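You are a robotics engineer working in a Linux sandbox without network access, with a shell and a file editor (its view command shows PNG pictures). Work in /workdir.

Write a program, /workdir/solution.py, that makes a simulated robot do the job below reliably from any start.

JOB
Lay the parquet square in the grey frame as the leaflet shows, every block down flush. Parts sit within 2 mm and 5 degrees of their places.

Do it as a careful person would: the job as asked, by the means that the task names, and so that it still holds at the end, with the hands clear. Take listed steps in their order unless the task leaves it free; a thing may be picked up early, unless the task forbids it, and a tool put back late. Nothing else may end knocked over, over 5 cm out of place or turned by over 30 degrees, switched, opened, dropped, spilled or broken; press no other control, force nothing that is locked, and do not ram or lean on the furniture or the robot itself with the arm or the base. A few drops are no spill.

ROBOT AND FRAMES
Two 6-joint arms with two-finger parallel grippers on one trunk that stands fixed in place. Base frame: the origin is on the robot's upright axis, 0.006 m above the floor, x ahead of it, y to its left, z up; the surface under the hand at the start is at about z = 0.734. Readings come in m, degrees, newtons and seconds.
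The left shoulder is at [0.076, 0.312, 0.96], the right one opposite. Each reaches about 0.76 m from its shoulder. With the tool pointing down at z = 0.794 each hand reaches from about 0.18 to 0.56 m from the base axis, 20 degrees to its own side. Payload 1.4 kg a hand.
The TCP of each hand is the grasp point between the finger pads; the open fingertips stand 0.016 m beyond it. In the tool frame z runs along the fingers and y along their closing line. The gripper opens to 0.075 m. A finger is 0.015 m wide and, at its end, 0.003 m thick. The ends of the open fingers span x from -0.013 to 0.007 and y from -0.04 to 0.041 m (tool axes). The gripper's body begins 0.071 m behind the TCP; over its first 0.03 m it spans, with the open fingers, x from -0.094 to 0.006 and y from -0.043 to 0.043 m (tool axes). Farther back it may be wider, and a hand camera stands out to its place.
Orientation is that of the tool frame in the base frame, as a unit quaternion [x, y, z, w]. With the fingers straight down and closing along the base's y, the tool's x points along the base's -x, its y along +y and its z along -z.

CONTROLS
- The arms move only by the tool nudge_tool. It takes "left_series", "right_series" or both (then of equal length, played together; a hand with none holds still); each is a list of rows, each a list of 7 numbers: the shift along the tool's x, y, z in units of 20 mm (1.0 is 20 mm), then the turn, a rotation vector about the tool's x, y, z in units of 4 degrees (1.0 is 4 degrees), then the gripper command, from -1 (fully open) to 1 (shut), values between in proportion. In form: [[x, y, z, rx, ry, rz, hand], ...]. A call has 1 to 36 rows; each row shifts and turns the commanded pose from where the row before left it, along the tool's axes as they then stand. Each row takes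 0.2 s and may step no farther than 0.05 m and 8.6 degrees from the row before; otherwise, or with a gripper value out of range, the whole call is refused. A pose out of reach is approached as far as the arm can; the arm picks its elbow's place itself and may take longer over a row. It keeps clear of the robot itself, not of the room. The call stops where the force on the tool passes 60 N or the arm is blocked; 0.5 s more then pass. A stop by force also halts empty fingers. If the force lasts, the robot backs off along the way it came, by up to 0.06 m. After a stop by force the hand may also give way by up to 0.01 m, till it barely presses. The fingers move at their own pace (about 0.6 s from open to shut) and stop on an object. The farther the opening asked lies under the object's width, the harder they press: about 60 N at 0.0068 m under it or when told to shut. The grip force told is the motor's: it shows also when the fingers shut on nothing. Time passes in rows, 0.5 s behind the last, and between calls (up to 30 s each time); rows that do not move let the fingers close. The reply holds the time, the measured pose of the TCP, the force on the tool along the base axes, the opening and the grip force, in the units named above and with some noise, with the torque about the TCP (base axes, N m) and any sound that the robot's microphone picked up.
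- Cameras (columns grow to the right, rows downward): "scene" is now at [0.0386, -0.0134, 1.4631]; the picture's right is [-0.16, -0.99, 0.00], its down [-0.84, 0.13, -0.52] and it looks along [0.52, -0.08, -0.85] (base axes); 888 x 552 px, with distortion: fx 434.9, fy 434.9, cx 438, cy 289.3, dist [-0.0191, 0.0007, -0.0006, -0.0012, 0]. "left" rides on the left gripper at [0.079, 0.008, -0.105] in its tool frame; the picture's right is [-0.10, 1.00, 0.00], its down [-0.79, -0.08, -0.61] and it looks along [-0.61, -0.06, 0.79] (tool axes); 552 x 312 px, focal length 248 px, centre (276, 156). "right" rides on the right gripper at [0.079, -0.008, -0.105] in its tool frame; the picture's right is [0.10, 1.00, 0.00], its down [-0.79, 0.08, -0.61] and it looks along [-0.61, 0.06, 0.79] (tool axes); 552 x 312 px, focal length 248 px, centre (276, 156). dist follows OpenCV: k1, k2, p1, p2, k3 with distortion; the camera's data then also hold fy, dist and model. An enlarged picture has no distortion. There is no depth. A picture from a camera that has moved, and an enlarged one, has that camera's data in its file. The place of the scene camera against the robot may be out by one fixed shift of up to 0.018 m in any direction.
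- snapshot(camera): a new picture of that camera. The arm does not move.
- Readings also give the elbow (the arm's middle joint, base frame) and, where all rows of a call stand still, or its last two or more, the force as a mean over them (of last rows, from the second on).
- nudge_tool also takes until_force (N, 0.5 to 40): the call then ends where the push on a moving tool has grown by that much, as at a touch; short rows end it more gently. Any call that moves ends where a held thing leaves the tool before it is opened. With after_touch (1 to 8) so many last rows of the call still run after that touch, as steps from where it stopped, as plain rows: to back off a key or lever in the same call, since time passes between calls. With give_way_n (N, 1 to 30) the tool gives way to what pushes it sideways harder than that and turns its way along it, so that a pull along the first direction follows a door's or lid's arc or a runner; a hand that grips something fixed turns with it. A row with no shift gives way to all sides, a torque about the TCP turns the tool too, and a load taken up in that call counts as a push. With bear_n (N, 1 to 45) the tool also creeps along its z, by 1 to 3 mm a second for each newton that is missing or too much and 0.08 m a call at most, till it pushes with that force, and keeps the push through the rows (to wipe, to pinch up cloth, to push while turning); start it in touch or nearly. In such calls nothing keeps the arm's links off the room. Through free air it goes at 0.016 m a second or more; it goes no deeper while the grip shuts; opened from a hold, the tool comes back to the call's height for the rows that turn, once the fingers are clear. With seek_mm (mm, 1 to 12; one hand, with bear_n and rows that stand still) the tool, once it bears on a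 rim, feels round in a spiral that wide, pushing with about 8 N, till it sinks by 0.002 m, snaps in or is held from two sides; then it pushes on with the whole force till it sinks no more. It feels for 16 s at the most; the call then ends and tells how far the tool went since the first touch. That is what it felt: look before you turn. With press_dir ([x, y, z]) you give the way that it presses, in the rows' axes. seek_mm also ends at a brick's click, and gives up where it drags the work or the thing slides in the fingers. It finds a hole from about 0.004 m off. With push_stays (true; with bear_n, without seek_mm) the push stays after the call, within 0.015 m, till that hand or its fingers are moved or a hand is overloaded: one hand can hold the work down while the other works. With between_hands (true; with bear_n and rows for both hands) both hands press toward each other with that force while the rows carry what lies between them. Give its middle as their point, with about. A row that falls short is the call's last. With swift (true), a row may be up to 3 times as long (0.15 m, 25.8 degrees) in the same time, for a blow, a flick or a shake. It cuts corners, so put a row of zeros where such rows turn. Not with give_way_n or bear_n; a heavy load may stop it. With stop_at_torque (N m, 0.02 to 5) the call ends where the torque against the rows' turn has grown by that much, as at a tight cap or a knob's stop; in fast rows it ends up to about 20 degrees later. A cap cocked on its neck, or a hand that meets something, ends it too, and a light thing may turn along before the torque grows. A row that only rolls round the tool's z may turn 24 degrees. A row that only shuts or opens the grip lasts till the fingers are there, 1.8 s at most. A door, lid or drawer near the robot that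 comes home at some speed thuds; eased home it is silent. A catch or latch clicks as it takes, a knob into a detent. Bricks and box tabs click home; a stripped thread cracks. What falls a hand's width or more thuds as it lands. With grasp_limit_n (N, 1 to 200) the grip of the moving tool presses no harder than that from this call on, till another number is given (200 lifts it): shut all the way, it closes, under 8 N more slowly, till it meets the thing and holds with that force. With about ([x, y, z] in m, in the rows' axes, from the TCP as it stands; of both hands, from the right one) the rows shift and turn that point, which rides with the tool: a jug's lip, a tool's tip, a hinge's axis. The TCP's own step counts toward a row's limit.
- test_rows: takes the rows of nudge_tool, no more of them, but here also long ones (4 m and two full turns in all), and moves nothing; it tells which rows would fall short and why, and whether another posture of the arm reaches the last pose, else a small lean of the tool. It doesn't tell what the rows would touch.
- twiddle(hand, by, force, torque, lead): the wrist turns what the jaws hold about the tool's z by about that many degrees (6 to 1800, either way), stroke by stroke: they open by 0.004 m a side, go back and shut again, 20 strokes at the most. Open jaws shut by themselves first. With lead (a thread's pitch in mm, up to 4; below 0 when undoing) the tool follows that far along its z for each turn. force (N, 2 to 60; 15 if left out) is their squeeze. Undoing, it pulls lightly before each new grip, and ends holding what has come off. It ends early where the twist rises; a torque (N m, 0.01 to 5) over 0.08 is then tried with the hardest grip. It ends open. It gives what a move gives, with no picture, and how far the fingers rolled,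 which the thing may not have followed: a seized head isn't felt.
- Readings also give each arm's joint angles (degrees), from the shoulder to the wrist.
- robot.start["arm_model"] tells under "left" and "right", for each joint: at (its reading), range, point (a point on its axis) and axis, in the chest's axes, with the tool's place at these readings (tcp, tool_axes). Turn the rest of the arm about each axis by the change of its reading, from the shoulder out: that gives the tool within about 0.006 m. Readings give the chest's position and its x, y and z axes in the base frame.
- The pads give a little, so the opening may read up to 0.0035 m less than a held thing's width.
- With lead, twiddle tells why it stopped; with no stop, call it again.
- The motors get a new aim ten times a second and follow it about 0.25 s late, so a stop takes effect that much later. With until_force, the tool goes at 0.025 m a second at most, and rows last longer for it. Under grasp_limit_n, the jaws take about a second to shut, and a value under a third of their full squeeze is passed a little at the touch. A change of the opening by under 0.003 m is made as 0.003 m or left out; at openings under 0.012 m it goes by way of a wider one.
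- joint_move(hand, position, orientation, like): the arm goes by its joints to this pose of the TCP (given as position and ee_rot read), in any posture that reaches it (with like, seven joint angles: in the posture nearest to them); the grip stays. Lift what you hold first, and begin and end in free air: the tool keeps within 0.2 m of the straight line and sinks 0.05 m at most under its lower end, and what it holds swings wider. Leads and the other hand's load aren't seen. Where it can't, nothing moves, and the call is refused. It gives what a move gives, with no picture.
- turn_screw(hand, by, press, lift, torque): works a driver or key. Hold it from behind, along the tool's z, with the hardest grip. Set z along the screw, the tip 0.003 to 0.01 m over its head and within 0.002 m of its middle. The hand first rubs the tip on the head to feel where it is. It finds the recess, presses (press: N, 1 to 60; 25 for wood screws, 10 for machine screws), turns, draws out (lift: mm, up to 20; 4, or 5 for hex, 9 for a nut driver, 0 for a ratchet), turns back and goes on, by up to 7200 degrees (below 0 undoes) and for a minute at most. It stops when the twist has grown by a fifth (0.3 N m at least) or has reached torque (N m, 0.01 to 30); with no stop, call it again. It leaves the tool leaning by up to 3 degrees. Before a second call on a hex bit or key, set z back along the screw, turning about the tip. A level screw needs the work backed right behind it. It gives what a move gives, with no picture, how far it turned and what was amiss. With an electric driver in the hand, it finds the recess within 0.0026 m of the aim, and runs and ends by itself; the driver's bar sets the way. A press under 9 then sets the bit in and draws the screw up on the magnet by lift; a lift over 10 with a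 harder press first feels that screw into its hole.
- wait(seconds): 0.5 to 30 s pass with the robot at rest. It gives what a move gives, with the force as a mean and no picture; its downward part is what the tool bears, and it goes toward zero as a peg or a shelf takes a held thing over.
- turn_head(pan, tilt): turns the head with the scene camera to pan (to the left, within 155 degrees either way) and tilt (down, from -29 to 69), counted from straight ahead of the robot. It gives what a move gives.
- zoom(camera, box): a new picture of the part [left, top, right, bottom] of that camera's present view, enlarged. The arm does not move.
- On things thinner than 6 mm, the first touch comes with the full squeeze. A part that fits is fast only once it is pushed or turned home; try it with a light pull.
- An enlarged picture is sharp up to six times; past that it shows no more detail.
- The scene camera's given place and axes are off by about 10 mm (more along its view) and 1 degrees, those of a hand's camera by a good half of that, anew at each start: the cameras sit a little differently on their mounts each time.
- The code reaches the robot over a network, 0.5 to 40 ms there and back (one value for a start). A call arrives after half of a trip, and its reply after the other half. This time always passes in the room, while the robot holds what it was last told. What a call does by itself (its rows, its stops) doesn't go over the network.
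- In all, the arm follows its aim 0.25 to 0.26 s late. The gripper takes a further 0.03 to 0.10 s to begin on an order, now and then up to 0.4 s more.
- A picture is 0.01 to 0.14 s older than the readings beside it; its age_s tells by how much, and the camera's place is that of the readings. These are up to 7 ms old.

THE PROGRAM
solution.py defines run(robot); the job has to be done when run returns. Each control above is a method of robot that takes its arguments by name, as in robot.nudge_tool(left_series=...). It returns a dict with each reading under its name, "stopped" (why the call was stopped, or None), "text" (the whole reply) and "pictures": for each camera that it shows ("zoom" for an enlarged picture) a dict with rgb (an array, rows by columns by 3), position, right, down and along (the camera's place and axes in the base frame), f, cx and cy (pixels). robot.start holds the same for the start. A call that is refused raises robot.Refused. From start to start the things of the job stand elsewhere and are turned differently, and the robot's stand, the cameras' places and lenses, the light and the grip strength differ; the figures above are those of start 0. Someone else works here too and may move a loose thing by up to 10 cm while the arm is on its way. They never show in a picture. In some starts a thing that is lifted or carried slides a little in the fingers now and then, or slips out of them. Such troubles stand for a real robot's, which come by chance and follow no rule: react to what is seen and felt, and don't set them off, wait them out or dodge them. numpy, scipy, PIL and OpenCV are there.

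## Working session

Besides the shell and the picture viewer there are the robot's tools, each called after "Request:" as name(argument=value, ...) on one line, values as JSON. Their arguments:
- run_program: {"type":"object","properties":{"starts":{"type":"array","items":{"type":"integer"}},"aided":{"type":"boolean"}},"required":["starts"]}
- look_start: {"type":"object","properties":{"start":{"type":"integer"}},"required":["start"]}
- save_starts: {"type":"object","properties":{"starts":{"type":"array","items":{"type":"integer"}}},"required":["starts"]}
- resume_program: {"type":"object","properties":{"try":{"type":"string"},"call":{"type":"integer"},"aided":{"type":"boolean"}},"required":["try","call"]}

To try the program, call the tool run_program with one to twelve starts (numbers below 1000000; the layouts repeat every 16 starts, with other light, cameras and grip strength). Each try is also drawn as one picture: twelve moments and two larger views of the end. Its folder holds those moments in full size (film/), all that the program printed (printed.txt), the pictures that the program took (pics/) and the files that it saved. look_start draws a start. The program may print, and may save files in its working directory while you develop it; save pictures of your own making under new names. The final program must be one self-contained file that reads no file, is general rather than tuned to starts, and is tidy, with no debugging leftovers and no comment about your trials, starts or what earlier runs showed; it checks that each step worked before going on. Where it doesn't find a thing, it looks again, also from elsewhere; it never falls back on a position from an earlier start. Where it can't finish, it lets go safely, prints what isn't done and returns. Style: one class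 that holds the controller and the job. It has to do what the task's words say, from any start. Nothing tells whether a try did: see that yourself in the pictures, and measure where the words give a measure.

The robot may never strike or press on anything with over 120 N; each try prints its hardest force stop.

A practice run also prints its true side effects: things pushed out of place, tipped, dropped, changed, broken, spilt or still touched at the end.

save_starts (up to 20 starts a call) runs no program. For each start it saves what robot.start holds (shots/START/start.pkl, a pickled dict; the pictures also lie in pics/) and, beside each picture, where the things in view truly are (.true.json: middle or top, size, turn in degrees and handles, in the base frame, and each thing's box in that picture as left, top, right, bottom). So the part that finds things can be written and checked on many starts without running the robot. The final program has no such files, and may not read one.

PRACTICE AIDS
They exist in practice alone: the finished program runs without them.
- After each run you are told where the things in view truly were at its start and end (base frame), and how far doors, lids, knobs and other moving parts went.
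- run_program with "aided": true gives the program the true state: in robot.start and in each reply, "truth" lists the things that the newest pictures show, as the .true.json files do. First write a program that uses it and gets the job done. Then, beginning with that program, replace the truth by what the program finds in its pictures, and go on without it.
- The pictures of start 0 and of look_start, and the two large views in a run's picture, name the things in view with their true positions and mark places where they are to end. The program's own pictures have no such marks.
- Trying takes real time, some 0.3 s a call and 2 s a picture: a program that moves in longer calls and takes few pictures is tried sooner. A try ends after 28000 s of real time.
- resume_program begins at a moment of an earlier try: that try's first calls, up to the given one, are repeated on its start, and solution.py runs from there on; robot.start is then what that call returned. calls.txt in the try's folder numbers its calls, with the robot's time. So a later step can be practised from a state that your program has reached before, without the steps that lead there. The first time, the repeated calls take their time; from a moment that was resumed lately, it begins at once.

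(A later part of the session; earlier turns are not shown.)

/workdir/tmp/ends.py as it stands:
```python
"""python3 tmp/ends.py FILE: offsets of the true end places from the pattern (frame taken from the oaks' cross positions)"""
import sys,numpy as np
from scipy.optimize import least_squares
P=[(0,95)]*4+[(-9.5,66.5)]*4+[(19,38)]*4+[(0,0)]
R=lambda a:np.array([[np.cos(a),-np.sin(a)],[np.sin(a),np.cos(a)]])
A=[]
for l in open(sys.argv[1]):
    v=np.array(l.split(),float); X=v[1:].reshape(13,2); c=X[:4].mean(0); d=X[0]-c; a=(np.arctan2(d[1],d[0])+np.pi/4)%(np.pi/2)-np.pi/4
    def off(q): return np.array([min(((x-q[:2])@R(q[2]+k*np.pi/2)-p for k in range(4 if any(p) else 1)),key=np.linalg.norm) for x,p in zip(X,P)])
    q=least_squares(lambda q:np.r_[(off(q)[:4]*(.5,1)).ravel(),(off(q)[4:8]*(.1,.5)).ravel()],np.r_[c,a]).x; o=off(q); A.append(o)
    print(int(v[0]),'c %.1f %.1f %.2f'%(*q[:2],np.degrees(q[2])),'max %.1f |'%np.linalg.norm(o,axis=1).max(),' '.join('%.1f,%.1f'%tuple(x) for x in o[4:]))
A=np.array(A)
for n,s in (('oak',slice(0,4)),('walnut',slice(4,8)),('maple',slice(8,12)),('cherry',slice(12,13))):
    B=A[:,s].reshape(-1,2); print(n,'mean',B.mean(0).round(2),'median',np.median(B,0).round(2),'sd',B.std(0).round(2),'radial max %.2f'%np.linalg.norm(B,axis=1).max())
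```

View /workdir/tmp/fine_ends.png

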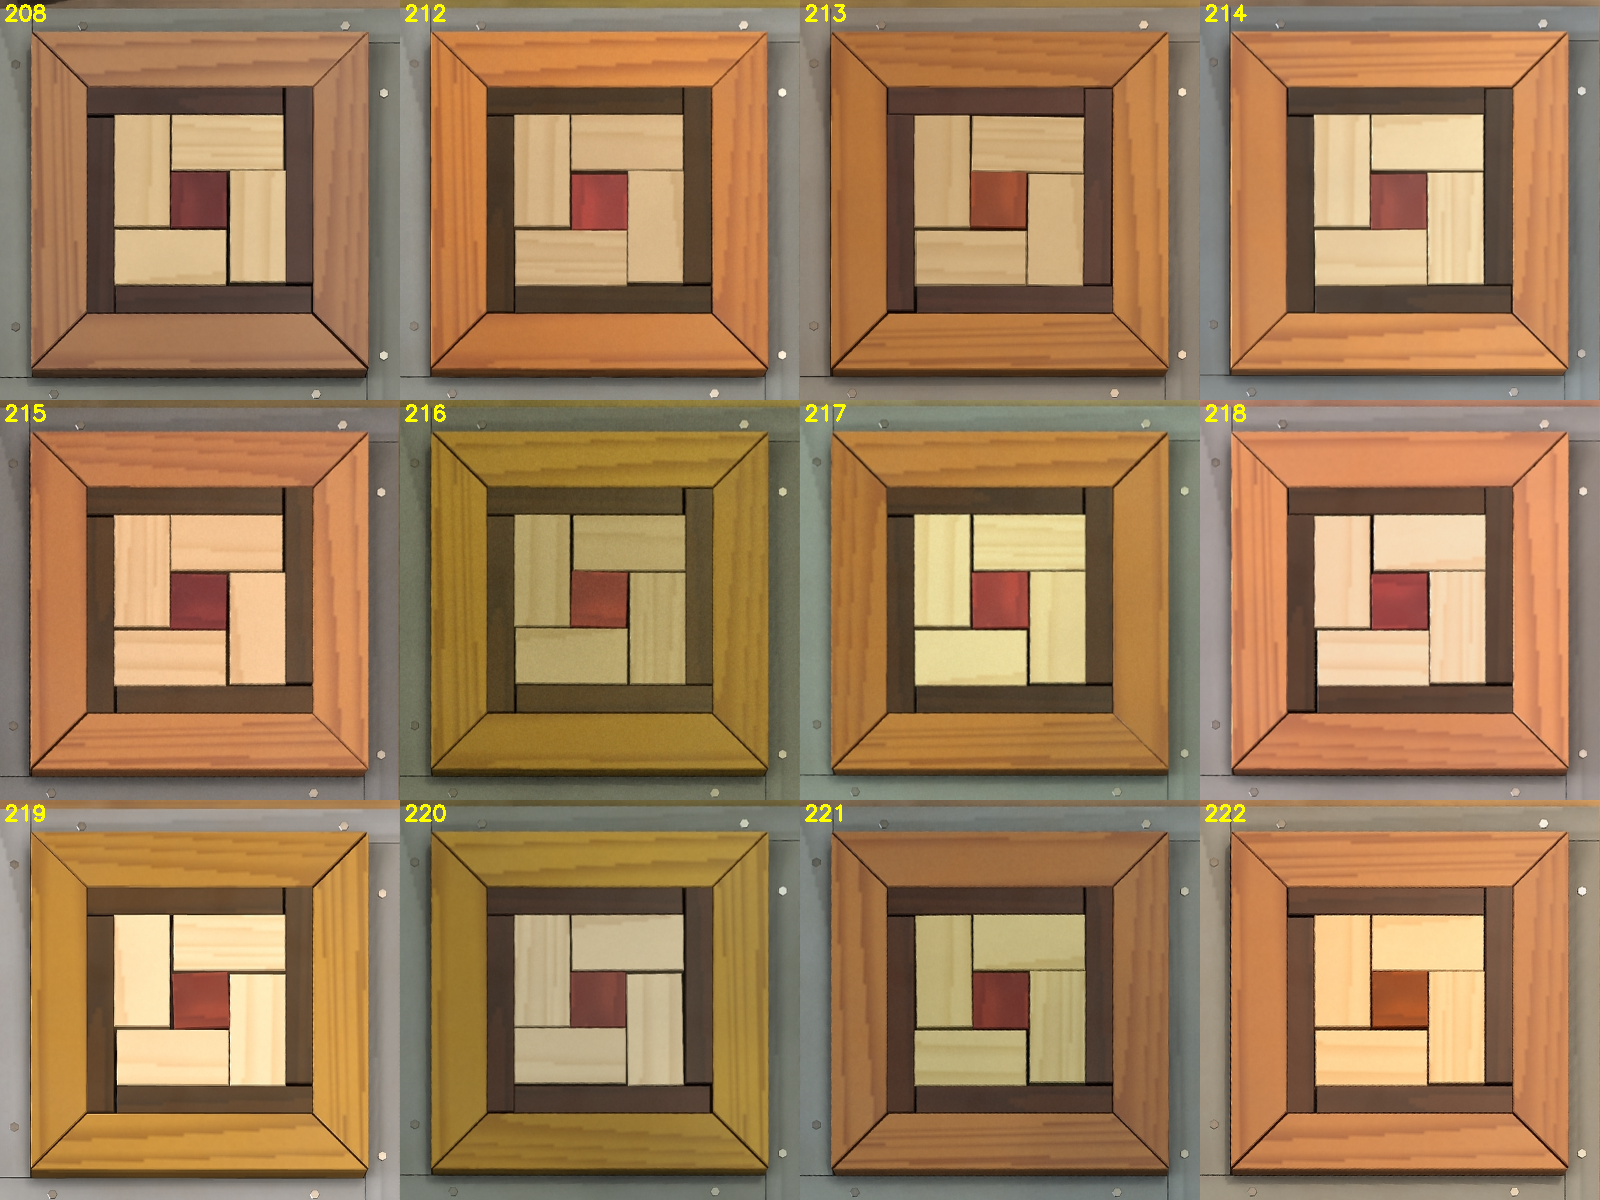

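Request:
run_program(starts=[223,224,225,226,227,228,229,230,231,232,233,234])

```text
start 223: the program ran to its end; ended at 1090 s after 444 calls; force stops 0; side effects: none; picture: runs/041_start223/film.png
truly, at the start (base frame, m): oak border middle [0.57, -0.232, 0.754], turned -9.0 degrees; oak border middle [0.366, -0.17, 0.754], turned 93.0 degrees; oak border middle [0.581, -0.387, 0.754], turned -6.0 degrees; oak border middle [0.622, -0.462, 0.754], turned 2.0 degrees; walnut strip middle [0.494, 0.195, 0.754], turned 2.0 degrees; walnut strip middle [0.574, 0.142, 0.754], turned -173.0 degrees; walnut strip middle [0.56, 0.291, 0.754], turned -156.0 degrees; walnut strip middle [0.631, 0.404, 0.754], turned 160.0 degrees; maple block middle [0.356, 0.334, 0.754], turned -105.0 degrees; maple block middle [0.343, 0.089, 0.754], turned 135.0 degrees; maple block middle [0.37, 0.203, 0.754], turned 50.0 degrees; maple block middle [0.482, 0.504, 0.754], turned -75.0 degrees; cherry square middle [0.415, 0.122, 0.754], turned -178.0 degrees; blue tray middle [0.47, 0.664, 0.757], turned -92.0 degrees; stripped gear middle [0.337, 0.729, 0.749], turned -58.0 degrees
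truly, at the end (base frame, m): oak border middle [0.537, -0.149, 0.766], turned 2.0 degrees; oak border middle [0.529, 0.042, 0.766], turned -178.0 degrees; oak border middle [0.628, -0.05, 0.766], turned 92.0 degrees; oak border middle [0.437, -0.057, 0.766], turned -88.0 degrees; walnut strip middle [0.6, -0.041, 0.766], turned -88.0 degrees; walnut strip middle [0.466, -0.067, 0.766], turned 92.0 degrees; walnut strip middle [0.521, 0.013, 0.766], turned -178.0 degrees; walnut strip middle [0.546, -0.121, 0.766], turned 2.0 degrees; maple block middle [0.493, -0.035, 0.766], turned 92.0 degrees; maple block middle [0.573, -0.072, 0.766], turned 92.0 degrees; maple block middle [0.514, -0.093, 0.766], turned 3.0 degrees; maple block middle [0.551, -0.014, 0.766], turned -178.0 degrees; cherry square middle [0.533, -0.053, 0.766], turned 93.0 degrees; stripped gear middle [0.337, 0.729, 0.749], turned -58.0 degrees
The parquet square is laid.

start 224: the program ran to its end; ended at 1239 s after 562 calls; force stops 0; side effects: none; picture: runs/041_start224/film.png
truly, at the start (base frame, m): oak border middle [0.346, -0.052, 0.744], turned 79.0 degrees; oak border middle [0.467, -0.265, 0.744], turned 4.0 degrees; oak border middle [0.44, -0.384, 0.744], turned -14.0 degrees; oak border middle [0.549, -0.488, 0.744], turned 173.0 degrees; walnut strip middle [0.659, 0.163, 0.744], turned -5.0 degrees; walnut strip middle [0.511, 0.104, 0.744], turned -2.0 degrees; walnut strip middle [0.586, 0.29, 0.744], turned -36.0 degrees; walnut strip middle [0.567, 0.423, 0.744], turned 124.0 degrees; maple block middle [0.381, 0.158, 0.744], turned 154.0 degrees; maple block middle [0.421, 0.431, 0.744], turned 12.0 degrees; maple block middle [0.454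, 0.297, 0.744], turned 109.0 degrees; cherry square middle [0.509, 0.195, 0.744], turned 42.0 degrees
truly, at the end (base frame, m): oak border middle [0.533, 0.04, 0.756], turned 175.0 degrees; oak border middle [0.62, -0.062, 0.756], turned 85.0 degrees; oak border middle [0.517, -0.15, 0.756], turned -5.0 degrees; oak border middle [0.429, -0.047, 0.756], turned -95.0 degrees; walnut strip middle [0.529, -0.123, 0.756], turned -5.0 degrees; walnut strip middle [0.593, -0.05, 0.756], turned -95.0 degrees; walnut strip middle [0.521, 0.013, 0.756], turned -5.0 degrees; walnut strip middle [0.457, -0.058, 0.756], turned 85.0 degrees; maple block middle [0.487, -0.031, 0.756], turned 85.0 degrees; maple block middle [0.548, -0.017, 0.756], turned -5.0 degrees; maple block middle [0.502, -0.092, 0.756], turned 175.0 degrees; maple block middle [0.562, -0.078, 0.756], turned 85.0 degrees; cherry square middle [0.524, -0.054, 0.756], turned -5.0 degrees
The parquet square is laid.

start 225: the program ran to its end; ended at 1359 s after 567 calls; force stops 0; side effects: none; picture: runs/041_start225/film.png
truly, at the start (base frame, m): oak border middle [0.318, -0.191, 0.741], turned -79.0 degrees; oak border middle [0.409, -0.396, 0.741], turned 150.0 degrees; oak border middle [0.377, -0.506, 0.741], turned -10.0 degrees; oak border middle [0.426, -0.575, 0.741], turned 175.0 degrees; walnut strip middle [0.716, 0.029, 0.741], turned 171.0 degrees; walnut strip middle [0.659, 0.084, 0.741], turned -4.0 degrees; walnut strip middle [0.538, 0.353, 0.741], turned 115.0 degrees; walnut strip middle [0.717, 0.224, 0.741], turned -43.0 degrees; maple block middle [0.443, -0.014, 0.741], turned -73.0 degrees; maple block middle [0.529, 0.186, 0.741], turned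 69.0 degrees; maple block middle [0.409, 0.096, 0.741], turned -25.0 degrees; maple block middle [0.402, 0.202, 0.741], turned -43.0 degrees; cherry square middle [0.619, -0.029, 0.741], turned 65.0 degrees
truly, at the end (base frame, m): oak border middle [0.593, -0.221, 0.753], turned 84.0 degrees; oak border middle [0.403, -0.2, 0.753], turned -96.0 degrees; oak border middle [0.488, -0.306, 0.753], turned -6.0 degrees; oak border middle [0.509, -0.116, 0.753], turned 174.0 degrees; walnut strip middle [0.501, -0.279, 0.753], turned -6.0 degrees; walnut strip middle [0.566, -0.209, 0.753], turned 84.0 degrees; walnut strip middle [0.495, -0.143, 0.753], turned 174.0 degrees; walnut strip middle [0.43, -0.214, 0.753], turned -96.0 degrees; maple block middle [0.461, -0.186, 0.753], turned 84.0 degrees; maple block middle [0.474, -0.247, 0.753], turned 174.0 degrees; maple block middle [0.522, -0.175, 0.753], turned -6.0 degrees; maple block middle [0.535, -0.235, 0.753], turned -96.0 degrees; cherry square middle [0.499, -0.21, 0.753], turned -6.0 degrees; stripped gear middle [0.42, 0.593, 0.736], turned -66.0 degrees
The parquet square is laid.

start 226: the program ran to its end; ended at 1104 s after 494 calls; force stops 0; side effects: none; picture: runs/041_start226/film.png
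truly, at the start (base frame, m): oak border middle [0.457, -0.027, 0.755], turned 16.0 degrees; oak border middle [0.479, -0.108, 0.755], turned 19.0 degrees; oak border middle [0.587, -0.168, 0.755], turned 15.0 degrees; oak border middle [0.586, -0.251, 0.755], turned 20.0 degrees; walnut strip middle [0.583, 0.464, 0.755], turned -38.0 degrees; walnut strip middle [0.448, 0.722, 0.755], turned 93.0 degrees; walnut strip middle [0.461, 0.591, 0.755], turned 21.0 degrees; walnut strip middle [0.292, 0.574, 0.755], turned -102.0 degrees; maple block middle [0.245, 0.319, 0.755], turned -106.0 degrees; maple block middle [0.379, 0.343, 0.755], turned 14.0 degrees; maple block middle [0.349, 0.464, 0.755], turned -5.0 degrees; maple block middle [0.213, 0.457, 0.755], turned -114.0 degrees; cherry square middle [0.279, 0.141, 0.755], turned 165.0 degrees
truly, at the end (base frame, m): oak border middle [0.366, 0.131, 0.767], turned -75.0 degrees; oak border middle [0.483, 0.063, 0.767], turned 15.0 degrees; oak border middle [0.434, 0.248, 0.767], turned -165.0 degrees; oak border middle [0.55, 0.18, 0.767], turned 105.0 degrees; walnut strip middle [0.395, 0.129, 0.767], turned -75.0 degrees; walnut strip middle [0.521, 0.181, 0.767], turned -75.0 degrees; walnut strip middle [0.484, 0.093, 0.767], turned 15.0 degrees; walnut strip middle [0.432, 0.218, 0.767], turned -165.0 degrees; maple block middle [0.416, 0.162, 0.767], turned 105.0 degrees; maple block middle [0.45, 0.113, 0.767], turned 15.0 degrees; maple block middle [0.467, 0.198, 0.767], turned 15.0 degrees; maple block middle [0.501, 0.147, 0.767], turned -75.0 degrees; cherry square middle [0.457, 0.155, 0.767], turned -75.0 degrees; blue tray middle [0.243, 0.843, 0.758], turned -79.0 degrees
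The parquet square is laid.

start 227: the program ran to its end; ended at 1142 s after 519 calls; force stops 0; side effects: none; picture: runs/041_start227/film.png
truly, at the start (base frame, m): oak border middle [0.366, -0.355, 0.758], turned 169.0 degrees; oak border middle [0.407, -0.446, 0.758], turned -3.0 degrees; oak border middle [0.42, -0.512, 0.758], turned -8.0 degrees; oak border middle [0.312, -0.564, 0.758], turned -9.0 degrees; walnut strip middle [0.48, 0.103, 0.758], turned 156.0 degrees; walnut strip middle [0.644, 0.218, 0.758], turned 136.0 degrees; walnut strip middle [0.495, 0.176, 0.758], turned -2.0 degrees; walnut strip middle [0.416, 0.277, 0.758], turned 0.0 degrees; maple block middle [0.314, 0.008, 0.758], turned -164.0 degrees; maple block middle [0.334, 0.088, 0.758], turned -15.0 degrees; maple block middle [0.338, 0.364, 0.758], turned 4.0 degrees; maple block middle [0.344, 0.216, 0.758], turned -14.0 degrees; cherry square middle [0.604, 0.01, 0.758], turned 115.0 degrees; blue tray middle [0.491, 0.539, 0.761], turned -101.0 degrees; stripped gear middle [0.371, 0.624, 0.752], turned -67.0 degrees
truly, at the end (base frame, m): oak border middle [0.448, -0.085, 0.77], turned 173.0 degrees; oak border middle [0.531, -0.192, 0.77], turned 83.0 degrees; oak border middle [0.424, -0.275, 0.77], turned -7.0 degrees; oak border middle [0.341, -0.169, 0.77], turned -97.0 degrees; walnut strip middle [0.504, -0.179, 0.77], turned 83.0 degrees; walnut strip middle [0.437, -0.248, 0.77], turned -7.0 degrees; walnut strip middle [0.368, -0.182, 0.77], turned -97.0 degrees; walnut strip middle [0.435, -0.112, 0.77], turned -7.0 degrees; maple block middle [0.411, -0.216, 0.77], turned 173.0 degrees; maple block middle [0.461, -0.144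, 0.77], turned 173.0 degrees; maple block middle [0.47, -0.204, 0.77], turned -97.0 degrees; maple block middle [0.4, -0.155, 0.77], turned -97.0 degrees; cherry square middle [0.434, -0.181, 0.77], turned -97.0 degrees; stripped gear middle [0.371, 0.624, 0.752], turned -67.0 degrees
The parquet square is laid.

start 228: the program ran to its end; ended at 1102 s after 456 calls; force stops 0; side effects: none; picture: runs/041_start228/film.png
truly, at the start (base frame, m): oak border middle [0.507, -0.274, 0.745], turned -11.0 degrees; oak border middle [0.524, -0.362, 0.745], turned 2.0 degrees; oak border middle [0.477, -0.422, 0.745], turned 0.0 degrees; oak border middle [0.418, -0.518, 0.745], turned -1.0 degrees; walnut strip middle [0.465, 0.08, 0.745], turned -9.0 degrees; walnut strip middle [0.639, 0.229, 0.745], turned -175.0 degrees; walnut strip middle [0.672, 0.273, 0.745], turned 178.0 degrees; walnut strip middle [0.49, 0.309, 0.745], turned 16.0 degrees; maple block middle [0.318, -0.132, 0.745], turned -117.0 degrees; maple block middle [0.338, 0.208, 0.745], turned 35.0 degrees; maple block middle [0.542, 0.427, 0.745], turned 160.0 degrees; maple block middle [0.371, 0.418, 0.745], turned 140.0 degrees; cherry square middle [0.51, 0.158, 0.745], turned 54.0 degrees; blue tray middle [0.455, 0.636, 0.748], turned -93.0 degrees; stripped gear middle [0.324, 0.704, 0.739], turned -59.0 degrees
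truly, at the end (base frame, m): oak border middle [0.503, -0.179, 0.757], turned 1.0 degrees; oak border middle [0.5, 0.012, 0.757], turned -179.0 degrees; oak border middle [0.596, -0.082, 0.757], turned 91.0 degrees; oak border middle [0.405, -0.085, 0.757], turned -89.0 degrees; walnut strip middle [0.512, -0.151, 0.757], turned 1.0 degrees; walnut strip middle [0.434, -0.095, 0.757], turned 91.0 degrees; walnut strip middle [0.568, -0.072, 0.757], turned 91.0 degrees; walnut strip middle [0.491, -0.016, 0.757], turned 1.0 degrees; maple block middle [0.483, -0.123, 0.757], turned -179.0 degrees; maple block middle [0.54, -0.101, 0.757], turned 91.0 degrees; maple block middle [0.461, -0.064, 0.757], turned 91.0 degrees; maple block middle [0.521, -0.044, 0.757], turned -179.0 degrees; cherry square middle [0.5, -0.085, 0.757], turned 1.0 degrees; stripped gear middle [0.324, 0.704, 0.739], turned -59.0 degrees
The parquet square is laid.

start 229: the program ran to its end; ended at 1052 s after 462 calls; force stops 0; side effects: none; picture: runs/041_start229/film.png
truly, at the start (base frame, m): oak border middle [0.383, -0.318, 0.751], turned 9.0 degrees; oak border middle [0.453, -0.417, 0.751], turned -3.0 degrees; oak border middle [0.433, -0.475, 0.751], turned -6.0 degrees; oak border middle [0.428, -0.54, 0.751], turned -6.0 degrees; walnut strip middle [0.582, 0.064, 0.751], turned -58.0 degrees; walnut strip middle [0.592, 0.166, 0.751], turned 3.0 degrees; walnut strip middle [0.594, 0.243, 0.751], turned -1.0 degrees; walnut strip middle [0.555, 0.334, 0.751], turned -172.0 degrees; maple block middle [0.319, 0.04, 0.751], turned -105.0 degrees; maple block middle [0.406, 0.274, 0.751], turned -21.0 degrees; maple block middle [0.355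, 0.421, 0.751], turned 135.0 degrees; maple block middle [0.333, 0.132, 0.751], turned -158.0 degrees; cherry square middle [0.481, 0.032, 0.751], turned -132.0 degrees; stripped gear middle [0.363, 0.663, 0.746], turned -64.0 degrees; blue tray middle [0.488, 0.584, 0.754], turned -98.0 degrees; leaflet middle [0.748, -0.211, 0.874], turned -93.0 degrees
truly, at the end (base frame, m): oak border middle [0.377, -0.131, 0.763], turned -94.0 degrees; oak border middle [0.466, -0.232, 0.763], turned -4.0 degrees; oak border middle [0.479, -0.042, 0.763], turned 176.0 degrees; oak border middle [0.567, -0.144, 0.763], turned 86.0 degrees; walnut strip middle [0.54, -0.132, 0.763], turned 86.0 degrees; walnut strip middle [0.466, -0.069, 0.763], turned -4.0 degrees; walnut strip middle [0.404, -0.141, 0.763], turned -94.0 degrees; walnut strip middle [0.477, -0.205, 0.763], turned -4.0 degrees; maple block middle [0.451, -0.174, 0.763], turned 176.0 degrees; maple block middle [0.434, -0.114, 0.763], turned -94.0 degrees; maple block middle [0.494, -0.099, 0.763], turned 176.0 degrees; maple block middle [0.51, -0.16, 0.763], turned -94.0 degrees; cherry square middle [0.473, -0.137, 0.763], turned 176.0 degrees; stripped gear middle [0.363, 0.663, 0.746], turned -64.0 degrees
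The parquet square is laid.

start 230: the program ran to its end; ended at 966 s after 411 calls; force stops 0; side effects: none; picture: runs/041_start230/film.png
truly, at the start (base frame, m): oak border middle [0.346, -0.351, 0.743], turned 7.0 degrees; oak border middle [0.386, -0.446, 0.743], turned -5.0 degrees; oak border middle [0.37, -0.509, 0.743], turned -8.0 degrees; oak border middle [0.374, -0.597, 0.743], turned -4.0 degrees; walnut strip middle [0.57, 0.087, 0.743], turned -9.0 degrees; walnut strip middle [0.422, 0.022, 0.743], turned -11.0 degrees; walnut strip middle [0.319, 0.183, 0.743], turned 18.0 degrees; walnut strip middle [0.607, 0.278, 0.743], turned 115.0 degrees; maple block middle [0.287, -0.016, 0.743], turned -127.0 degrees; maple block middle [0.452, 0.298, 0.743], turned 47.0 degrees; maple block middle [0.355, 0.283, 0.743], turned -103.0 degrees; maple block middle [0.341, 0.099, 0.743], turned -9.0 degrees; cherry square middle [0.564, 0.028, 0.743], turned -176.0 degrees; leaflet middle [0.69, -0.291, 0.866], turned -94.0 degrees
truly, at the end (base frame, m): oak border middle [0.525, -0.189, 0.755], turned 84.0 degrees; oak border middle [0.419, -0.274, 0.755], turned -6.0 degrees; oak border middle [0.335, -0.169, 0.755], turned -96.0 degrees; oak border middle [0.441, -0.084, 0.755], turned 174.0 degrees; walnut strip middle [0.428, -0.111, 0.755], turned -6.0 degrees; walnut strip middle [0.433, -0.247, 0.755], turned -6.0 degrees; walnut strip middle [0.498, -0.177, 0.755], turned 84.0 degrees; walnut strip middle [0.362, -0.182, 0.755], turned 84.0 degrees; maple block middle [0.467, -0.204, 0.755], turned -96.0 degrees; maple block middle [0.453, -0.143, 0.755], turned -6.0 degrees; maple block middle [0.394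, -0.155, 0.755], turned 84.0 degrees; maple block middle [0.406, -0.215, 0.755], turned -6.0 degrees; cherry square middle [0.431, -0.18, 0.755], turned -6.0 degrees; stripped gear middle [0.352, 0.624, 0.738], turned -66.0 degrees
The parquet square is laid.

start 231: the program ran to its end; ended at 1158 s after 487 calls; force stops 0; side effects: none; picture: runs/041_start231/film.png
truly, at the start (base frame, m): oak border middle [0.513, -0.228, 0.758], turned 22.0 degrees; oak border middle [0.55, -0.32, 0.758], turned 10.0 degrees; oak border middle [0.568, -0.384, 0.758], turned 14.0 degrees; oak border middle [0.591, -0.45, 0.758], turned -173.0 degrees; walnut strip middle [0.451, 0.182, 0.758], turned 119.0 degrees; walnut strip middle [0.582, 0.318, 0.758], turned 33.0 degrees; walnut strip middle [0.325, 0.411, 0.758], turned -171.0 degrees; walnut strip middle [0.338, 0.293, 0.758], turned -159.0 degrees; maple block middle [0.258, 0.174, 0.758], turned -174.0 degrees; maple block middle [0.31, -0.095, 0.758], turned 29.0 degrees; maple block middle [0.292, 0.051, 0.758], turned -77.0 degrees; maple block middle [0.462, 0.454, 0.758], turned -114.0 degrees; cherry square middle [0.372, 0.174, 0.758], turned 161.0 degrees; blue tray middle [0.302, 0.649, 0.761], turned -82.0 degrees
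truly, at the end (base frame, m): oak border middle [0.396, -0.068, 0.77], turned -78.0 degrees; oak border middle [0.509, -0.141, 0.77], turned 12.0 degrees; oak border middle [0.582, -0.028, 0.77], turned 102.0 degrees; oak border middle [0.468, 0.046, 0.77], turned -168.0 degrees; walnut strip middle [0.426, -0.072, 0.77], turned 103.0 degrees; walnut strip middle [0.553, -0.024, 0.77], turned -78.0 degrees; walnut strip middle [0.513, -0.111, 0.77], turned -168.0 degrees; walnut strip middle [0.465, 0.016, 0.77], turned -168.0 degrees; maple block middle [0.479, -0.09, 0.77], turned 12.0 degrees; maple block middle [0.531, -0.059, 0.77], turned -78.0 degrees; maple block middle [0.448, -0.038, 0.77], turned 102.0 degrees; maple block middle [0.5, -0.005, 0.77], turned -168.0 degrees; cherry square middle [0.489, -0.048, 0.77], turned 102.0 degrees; stripped gear middle [0.16, 0.689, 0.753], turned -48.0 degrees; blue tray middle [0.302, 0.649, 0.761], turned -82.0 degrees
The parquet square is laid.

start 232: the program ran to its end; ended at 1044 s after 436 calls; force stops 0; side effects: none; picture: runs/041_start232/film.png
truly, at the start (base frame, m): oak border middle [0.475, -0.131, 0.756], turned 6.0 degrees; oak border middle [0.594, -0.205, 0.756], turned 3.0 degrees; oak border middle [0.525, -0.295, 0.756], turned 14.0 degrees; oak border middle [0.523, -0.377, 0.756], turned -179.0 degrees; walnut strip middle [0.461, 0.224, 0.756], turned 14.0 degrees; walnut strip middle [0.457, 0.367, 0.756], turned 9.0 degrees; walnut strip middle [0.48, 0.434, 0.756], turned 8.0 degrees; walnut strip middle [0.471, 0.475, 0.756], turned 15.0 degrees; maple block middle [0.236, 0.388, 0.756], turned -71.0 degrees; maple block middle [0.352, 0.272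, 0.756], turned -110.0 degrees; maple block middle [0.258, 0.275, 0.756], turned 55.0 degrees; maple block middle [0.458, 0.542, 0.756], turned -32.0 degrees; cherry square middle [0.343, 0.453, 0.756], turned -177.0 degrees; leaflet middle [0.717, 0.224, 0.88], turned -70.0 degrees
truly, at the end (base frame, m): oak border middle [0.458, 0.137, 0.768], turned -168.0 degrees; oak border middle [0.571, 0.063, 0.768], turned 102.0 degrees; oak border middle [0.498, -0.05, 0.768], turned 12.0 degrees; oak border middle [0.384, 0.023, 0.768], turned -78.0 degrees; walnut strip middle [0.413, 0.019, 0.768], turned -78.0 degrees; walnut strip middle [0.541, 0.067, 0.768], turned -78.0 degrees; walnut strip middle [0.501, -0.021, 0.768], turned 12.0 degrees; walnut strip middle [0.454, 0.107, 0.768], turned 12.0 degrees; maple block middle [0.435, 0.055, 0.768], turned -78.0 degrees; maple block middle [0.519, 0.032, 0.768], turned 102.0 degrees; maple block middle [0.489, 0.086, 0.768], turned -168.0 degrees; maple block middle [0.466, 0.001, 0.768], turned 12.0 degrees; cherry square middle [0.478, 0.043, 0.768], turned 102.0 degrees; blue tray middle [0.295, 0.741, 0.759], turned -82.0 degrees
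The parquet square is laid.

start 233: the program ran to its end; ended at 1696 s after 735 calls; force stops 0; side effects: none; picture: runs/041_start233/film.png
truly, at the start (base frame, m): oak border middle [0.484, -0.131, 0.745], turned -169.0 degrees; oak border middle [0.43, -0.23, 0.745], turned 6.0 degrees; oak border middle [0.397, -0.294, 0.745], turned 3.0 degrees; oak border middle [0.393, -0.385, 0.745], turned 1.0 degrees; walnut strip middle [0.403, 0.212, 0.745], turned -6.0 degrees; walnut strip middle [0.646, 0.476, 0.745], turned 109.0 degrees; walnut strip middle [0.384, 0.426, 0.745], turned 7.0 degrees; walnut strip middle [0.455, 0.537, 0.745], turned 31.0 degrees; maple block middle [0.232, 0.057, 0.745], turned 178.0 degrees; maple block middle [0.229, 0.173, 0.745], turned 103.0 degrees; maple block middle [0.243, 0.518, 0.745], turned -158.0 degrees; maple block middle [0.37, 0.317, 0.745], turned -162.0 degrees; cherry square middle [0.546, 0.323, 0.745], turned 179.0 degrees; leaflet middle [0.715, 0.005, 0.868], turned -89.0 degrees
truly, at the end (base frame, m): oak border middle [0.321, 0.041, 0.757], turned -87.0 degrees; oak border middle [0.512, 0.05, 0.757], turned 93.0 degrees; oak border middle [0.413, 0.142, 0.757], turned -177.0 degrees; oak border middle [0.422, -0.049, 0.757], turned 3.0 degrees; walnut strip middle [0.484, 0.059, 0.757], turned -87.0 degrees; walnut strip middle [0.35, 0.034, 0.757], turned -87.0 degrees; walnut strip middle [0.404, 0.113, 0.757], turned 3.0 degrees; walnut strip middle [0.43, -0.021, 0.757], turned 3.0 degrees; maple block middle [0.377, 0.062, 0.757], turned 93.0 degrees; maple block middle [0.435, 0.086, 0.757], turned -177.0 degrees; maple block middle [0.456, 0.029, 0.757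], turned 93.0 degrees; maple block middle [0.401, 0.006, 0.757], turned -177.0 degrees; cherry square middle [0.416, 0.045, 0.757], turned -176.0 degrees; stripped gear middle [0.214, 0.827, 0.74], turned -57.0 degrees; blue tray middle [0.348, 0.764, 0.748], turned -91.0 degrees
The parquet square is laid.

start 234: the program ran to its end; ended at 1184 s after 538 calls; force stops 0; side effects: none; picture: runs/041_start234/film.png
truly, at the start (base frame, m): oak border middle [0.444, -0.128, 0.751], turned -152.0 degrees; oak border middle [0.481, -0.214, 0.751], turned 8.0 degrees; oak border middle [0.479, -0.311, 0.751], turned -154.0 degrees; oak border middle [0.545, -0.374, 0.751], turned -166.0 degrees; walnut strip middle [0.47, 0.242, 0.751], turned -174.0 degrees; walnut strip middle [0.528, 0.4, 0.751], turned -8.0 degrees; walnut strip middle [0.464, 0.476, 0.751], turned 4.0 degrees; walnut strip middle [0.407, 0.513, 0.751], turned 14.0 degrees; maple block middle [0.327, 0.564, 0.751], turned -103.0 degrees; maple block middle [0.214, 0.244, 0.751], turned 149.0 degrees; maple block middle [0.262, 0.355, 0.751], turned -172.0 degrees; maple block middle [0.222, 0.464, 0.751], turned -83.0 degrees; cherry square middle [0.328, 0.209, 0.751], turned -140.0 degrees; leaflet middle [0.7, 0.136, 0.874], turned -77.0 degrees
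truly, at the end (base frame, m): oak border middle [0.411, 0.153, 0.763], turned -165.0 degrees; oak border middle [0.461, -0.031, 0.763], turned 15.0 degrees; oak border middle [0.529, 0.085, 0.763], turned 105.0 degrees; oak border middle [0.344, 0.036, 0.763], turned -75.0 degrees; walnut strip middle [0.499, 0.088, 0.763], turned 105.0 degrees; walnut strip middle [0.464, -0.001, 0.763], turned 15.0 degrees; walnut strip middle [0.374, 0.034, 0.763], turned -75.0 degrees; walnut strip middle [0.409, 0.123, 0.763], turned 15.0 degrees; maple block middle [0.479, 0.053, 0.763], turned 105.0 degrees; maple block middle [0.445, 0.103, 0.763], turned -165.0 degrees; maple block middle [0.395, 0.07, 0.763], turned 105.0 degrees; maple block middle [0.428, 0.018, 0.763], turned -165.0 degrees; cherry square middle [0.437, 0.06, 0.763], turned -75.0 degrees; blue tray middle [0.216, 0.747, 0.754], turned -79.0 degrees
The parquet square is laid.
```

```bash
cd /workdir && cat > tmp/e041.txt <<'EOF'
223 537 -149 529 42 628 -50 437 -57 600 -41 466 -67 521 13 546 -121 493 -35 573 -72 514 -93 551 -14 533 -53
224 533 40 620 -62 517 -150 429 -47 529 -123 593 -50 521 13 457 -58 487 -31 548 -17 502 -92 562 -78 524 -54
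225 593 -221 403 -200 488 -306 509 -116 501 -279 566 -209 495 -143 430 -214 461 -186 474 -247 522 -175 535 -235 499 -210
226 366 131 483 63 434 248 550 180 395 129 521 181 484 93 432 218 416 162 450 113 467 198 501 147 457 155
227 448 -85 531 -192 424 -275 341 -169 504 -179 437 -248 368 -182 435 -112 411 -216 461 -144 470 -204 400 -155 434 -181
228 503 -179 500 12 596 -82 405 -85 512 -151 434 -95 568 -72 491 -16 483 -123 540 -101 461 -64 521 -44 500 -85
229 377 -131 466 -232 479 -42 567 -144 540 -132 466 -69 404 -141 477 -205 451 -174 434 -114 494 -99 510 -160 473 -137
230 525 -189 419 -274 335 -169 441 -84 428 -111 433 -247 498 -177 362 -182 467 -204 453 -143 394 -155 406 -215 431 -180
231 396 -68 509 -141 582 -28 468 46 426 -72 553 -24 513 -111 465 16 479 -90 531 -59 448 -38 500 -5 489 -48
232 458 137 571 63 498 -50 384 23 413 19 541 67 501 -21 454 107 435 55 519 32 489 86 466 1 478 43
233 321 41 512 50 413 142 422 -49 484 59 350 34 404 113 430 -21 377 62 435 86 456 29 401 6 416 45
234 411 153 461 -31 529 85 344 36 499 88 464 -1 374 34 409 123 479 53 445 103 395 70 428 18 437 60
EOF
python3 tmp/ends.py tmp/e041.txt; python3 tmp/fine.py runs/041_start*; cmp solution.py runs/041_start234/solution.py && echo same; grep -n "def mend" -A 24 solution.py; grep -n "def inch" -A 15 solution.py; grep -n "def centrings" -A 9 solution.py
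```

```text
223 c 532.7 -53.6 2.20 max 1.8 | -0.5,1.3 -1.3,0.6 0.4,0.5 -1.2,1.4 1.1,0.9 0.9,1.6 1.2,0.7 0.8,0.9 0.4,0.6
224 c 524.6 -54.9 -4.71 max 2.3 | -0.4,1.0 -1.0,1.2 0.3,0.9 0.8,0.7 1.7,1.5 1.2,1.7 0.5,0.8 1.0,1.1 -0.7,0.8
225 c 498.1 -210.9 -6.35 max 2.3 | -0.9,0.9 0.1,0.8 -1.1,0.6 -1.1,0.8 1.6,1.6 0.9,0.5 0.8,0.3 0.9,1.4 0.8,1.0
226 c 458.1 155.4 14.82 max 2.1 | 0.1,1.2 0.9,0.9 0.4,0.5 0.3,0.7 -1.9,1.0 -0.3,1.0 0.5,0.9 0.1,1.3 -1.2,-0.1
227 c 436.0 -180.1 -7.10 max 2.2 | 0.0,0.8 0.2,0.8 -0.8,0.8 0.1,0.9 1.4,0.7 1.3,0.9 0.5,-1.3 1.4,0.9 -1.9,-1.2
228 c 500.8 -83.5 0.85 max 2.2 | -0.7,1.2 -1.0,0.4 -1.0,0.9 0.7,1.1 -0.7,1.2 -0.9,1.0 1.1,1.5 1.8,1.2 -0.8,-1.5
229 c 472.1 -137.1 -3.97 max 2.1 | -0.3,0.9 -1.3,1.0 0.9,1.2 -0.1,0.9 -0.5,0.3 1.4,1.6 0.2,1.5 1.3,1.4 0.9,0.1
230 c 430.0 -179.0 -6.35 max 2.3 | -0.0,0.9 -1.0,0.8 -0.0,0.8 -1.0,0.8 1.8,1.5 -0.1,0.3 0.9,0.4 0.9,0.4 1.1,-0.9
231 c 488.9 -47.5 12.22 max 1.5 | -1.1,0.2 0.1,1.1 -0.6,0.6 -0.4,0.7 -0.3,1.4 1.1,0.7 -1.0,-0.0 0.8,1.2 -0.0,-0.5
232 c 477.5 43.3 12.01 max 1.8 | -0.8,1.6 -0.5,0.6 -0.1,1.2 -0.2,0.7 1.3,1.1 0.7,0.3 1.2,1.4 1.0,0.9 0.5,-0.4
233 c 416.7 46.2 2.64 max 2.0 | -0.2,1.3 0.4,0.7 -0.1,0.8 -0.7,1.3 -1.4,1.0 1.1,0.9 0.0,0.4 -1.4,1.5 -0.8,-1.2
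234 c 436.3 61.0 14.99 max 1.4 | -0.4,1.0 -1.2,0.5 -0.4,0.7 -0.9,0.5 -0.3,1.2 0.2,0.4 0.4,-0.4 0.2,1.3 0.4,-1.1
oak mean [-0.08  0.53] median [-0.05  0.57] sd [0.47 0.22] radial max 1.20
walnut mean [-0.35  0.86] median [-0.42  0.83] sd [0.61 0.28] radial max 1.84
maple mean [0.55 0.92] median [0.85 0.96] sd [0.89 0.57] radial max 2.33
cherry mean [-0.11 -0.35] median [ 0.17 -0.42] sd [0.9  0.81] radial max 2.23
223 482_zoom.png frame 0.98 max oak 0.9 walnut 1.6 maple 2.0 cherry 0.2 (by colour 0.6) | yaw 0.8 | merit min 0.91
224 605_zoom.png frame 0.98 max oak 1.1 walnut 1.3 maple 1.9 cherry 0.9 (by colour 0.9) | yaw 0.4 | merit min 0.89
225 614_zoom.png frame 0.98 max oak 1.2 walnut 0.8 maple 1.8 cherry 0.9 (by colour 1.2) | yaw 0.3 | merit min 0.91
226 533_zoom.png frame 0.99 max oak 1.1 walnut 0.7 maple 1.6 cherry 0.2 (by colour 1.1) | yaw 0.4 | merit min 0.89
227 558_zoom.png frame 1.00 max oak 0.9 walnut 1.0 maple 1.8 cherry 0.8 (by colour 0.8) | yaw 0.6 | merit min 0.92
228 493_zoom.png frame 1.00 max oak 1.0 walnut 1.0 maple 1.8 cherry 1.2 (by colour 0.9) | yaw 0.4 | merit min 0.94
229 500_zoom.png frame 1.00 max oak 1.0 walnut 1.6 maple 2.2 cherry 1.5 (by colour 1.7) | yaw 0.5 | merit min 0.93
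230 454_zoom.png frame 1.00 max oak 0.9 walnut 0.8 maple 1.9 cherry 1.0 (by colour 1.5) | yaw 0.5 | merit min 0.93
231 528_zoom.png frame 0.98 max oak 0.9 walnut 1.1 maple 2.1 cherry 0.8 (by colour 1.2) | yaw 1.0 | merit min 0.81
232 473_zoom.png frame 0.97 max oak 1.1 walnut 0.8 maple 1.7 cherry 1.1 (by colour 1.5) | yaw 0.3 | merit min 0.92
233 782_zoom.png frame 0.99 max oak 0.9 walnut 0.8 maple 1.9 cherry 0.6 (by colour 1.9) | yaw 0.9 | merit min 0.91
234 579_zoom.png frame 0.99 max oak 0.7 walnut 0.7 maple 1.4 cherry 1.1 (by colour 1.6) | yaw 0.5 | merit min 0.94
same
1600:    def mend(self, block):
1601-        """Pushes or presses a laid block home, or gives it up to be laid anew; tells whether there was anything to do."""
1602-        miss = offsets(block, block.goal)
1603-        inward = (-miss * BUTTS[block.kind]).max(axis=0)
1604-        plans = []
1605-        if miss[:, 2].max() < PROUD and inward.max() > (MM if self.loose() else 2 * MM):
1606-            axis = np.eye(3)[inward.argmax()] * BUTTS[block.kind]
1607-            aside = np.clip(np.multiply(BUTTS[block.kind], MM) - miss.mean(axis=0), -0.1 * inward.max(), 0.1 * inward.max())
1608-            stroke = block.goal[:3, :2] @ np.where(axis, axis * inward.max(), aside)[:2]
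1609-            plans = self.pushes(block, axis, stroke) or norm(miss[:, :2]).max() > 1.6 * MM and self.drags(block, stroke)
1610-        elif PROUD < miss[:, 2].max() < rim_of(block) - 2.5 * MM and norm(miss[:, :2]).max() < 4 * MM:
1611-            high = block.shape.corners[:4][miss[:, 2] >= miss[:, 2].mean()].mean(axis=0)
1612-            plans = self.pokes(block, 0.4 * high, -UP, -UP * miss[:, 2].mean())
1613-        elif block.kind == "cherry" and is_seated(block):
1614-            plans = self.centrings(block)
1615-        if plans and block.mends < (3 if is_seated(block) else 5):
1616-            block.mends += 1
1617-            self.tally(self.poke(plans[0]))
1618-        elif is_seated(block):
1619-            return False
1620-        else:
1621-            block.goal = None
1622-        return True
1623-
1624-    def relay(self, block, lays):
1582:    def inch(self, plan):
1583-        """Makes a short drag in small steps. The block goes in jerks, so it ends once the fingertips are seen to be half way."""
1584-        arm, tips = plan.arm, []
1585-        step = plan.way * (plan.lead + (4.5 + 1.5 * plan.block.mends) * MM)
1586-        for _ in range(35):
1587-            if not (self.glide(arm, [shifted(self.planned_tool(arm), step)]) and self.look(arm).placed):
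1588-                return False
1589-            tips.append(carry(self.tool(arm), FINGERTIP))
1590-            if (tips[-1] - tips[0]) @ unit(plan.stroke) > max(0.5 * norm(plan.stroke), MM):
1591-                break
1592-            step = unit(plan.stroke) * 0.7 * MM
1593-        return self.glide(arm, [shifted(self.planned_tool(arm), UP * 0.03)], 0.03)
1594-
1595-    # The job.
1596-
1597-    def tally(self, worked):
1430:    def centrings(self, block):
1431-        """The ways to draw the cherry square out of a corner of its hole, if it lies in one: that is 2 mm from its place."""
1432-        self.park(*self.arms)
1433-        for view in self.close_up(block, 0.04):
1434-            miss = cherry_miss(view, block.goal)
1435-            if np.abs(miss @ block.goal[:3, :2]).sum() > 1.9 * MM:
1436-                return self.drags(block, -miss)
1437-        return []
1438-
1439-    def best_shove(self, block):
```

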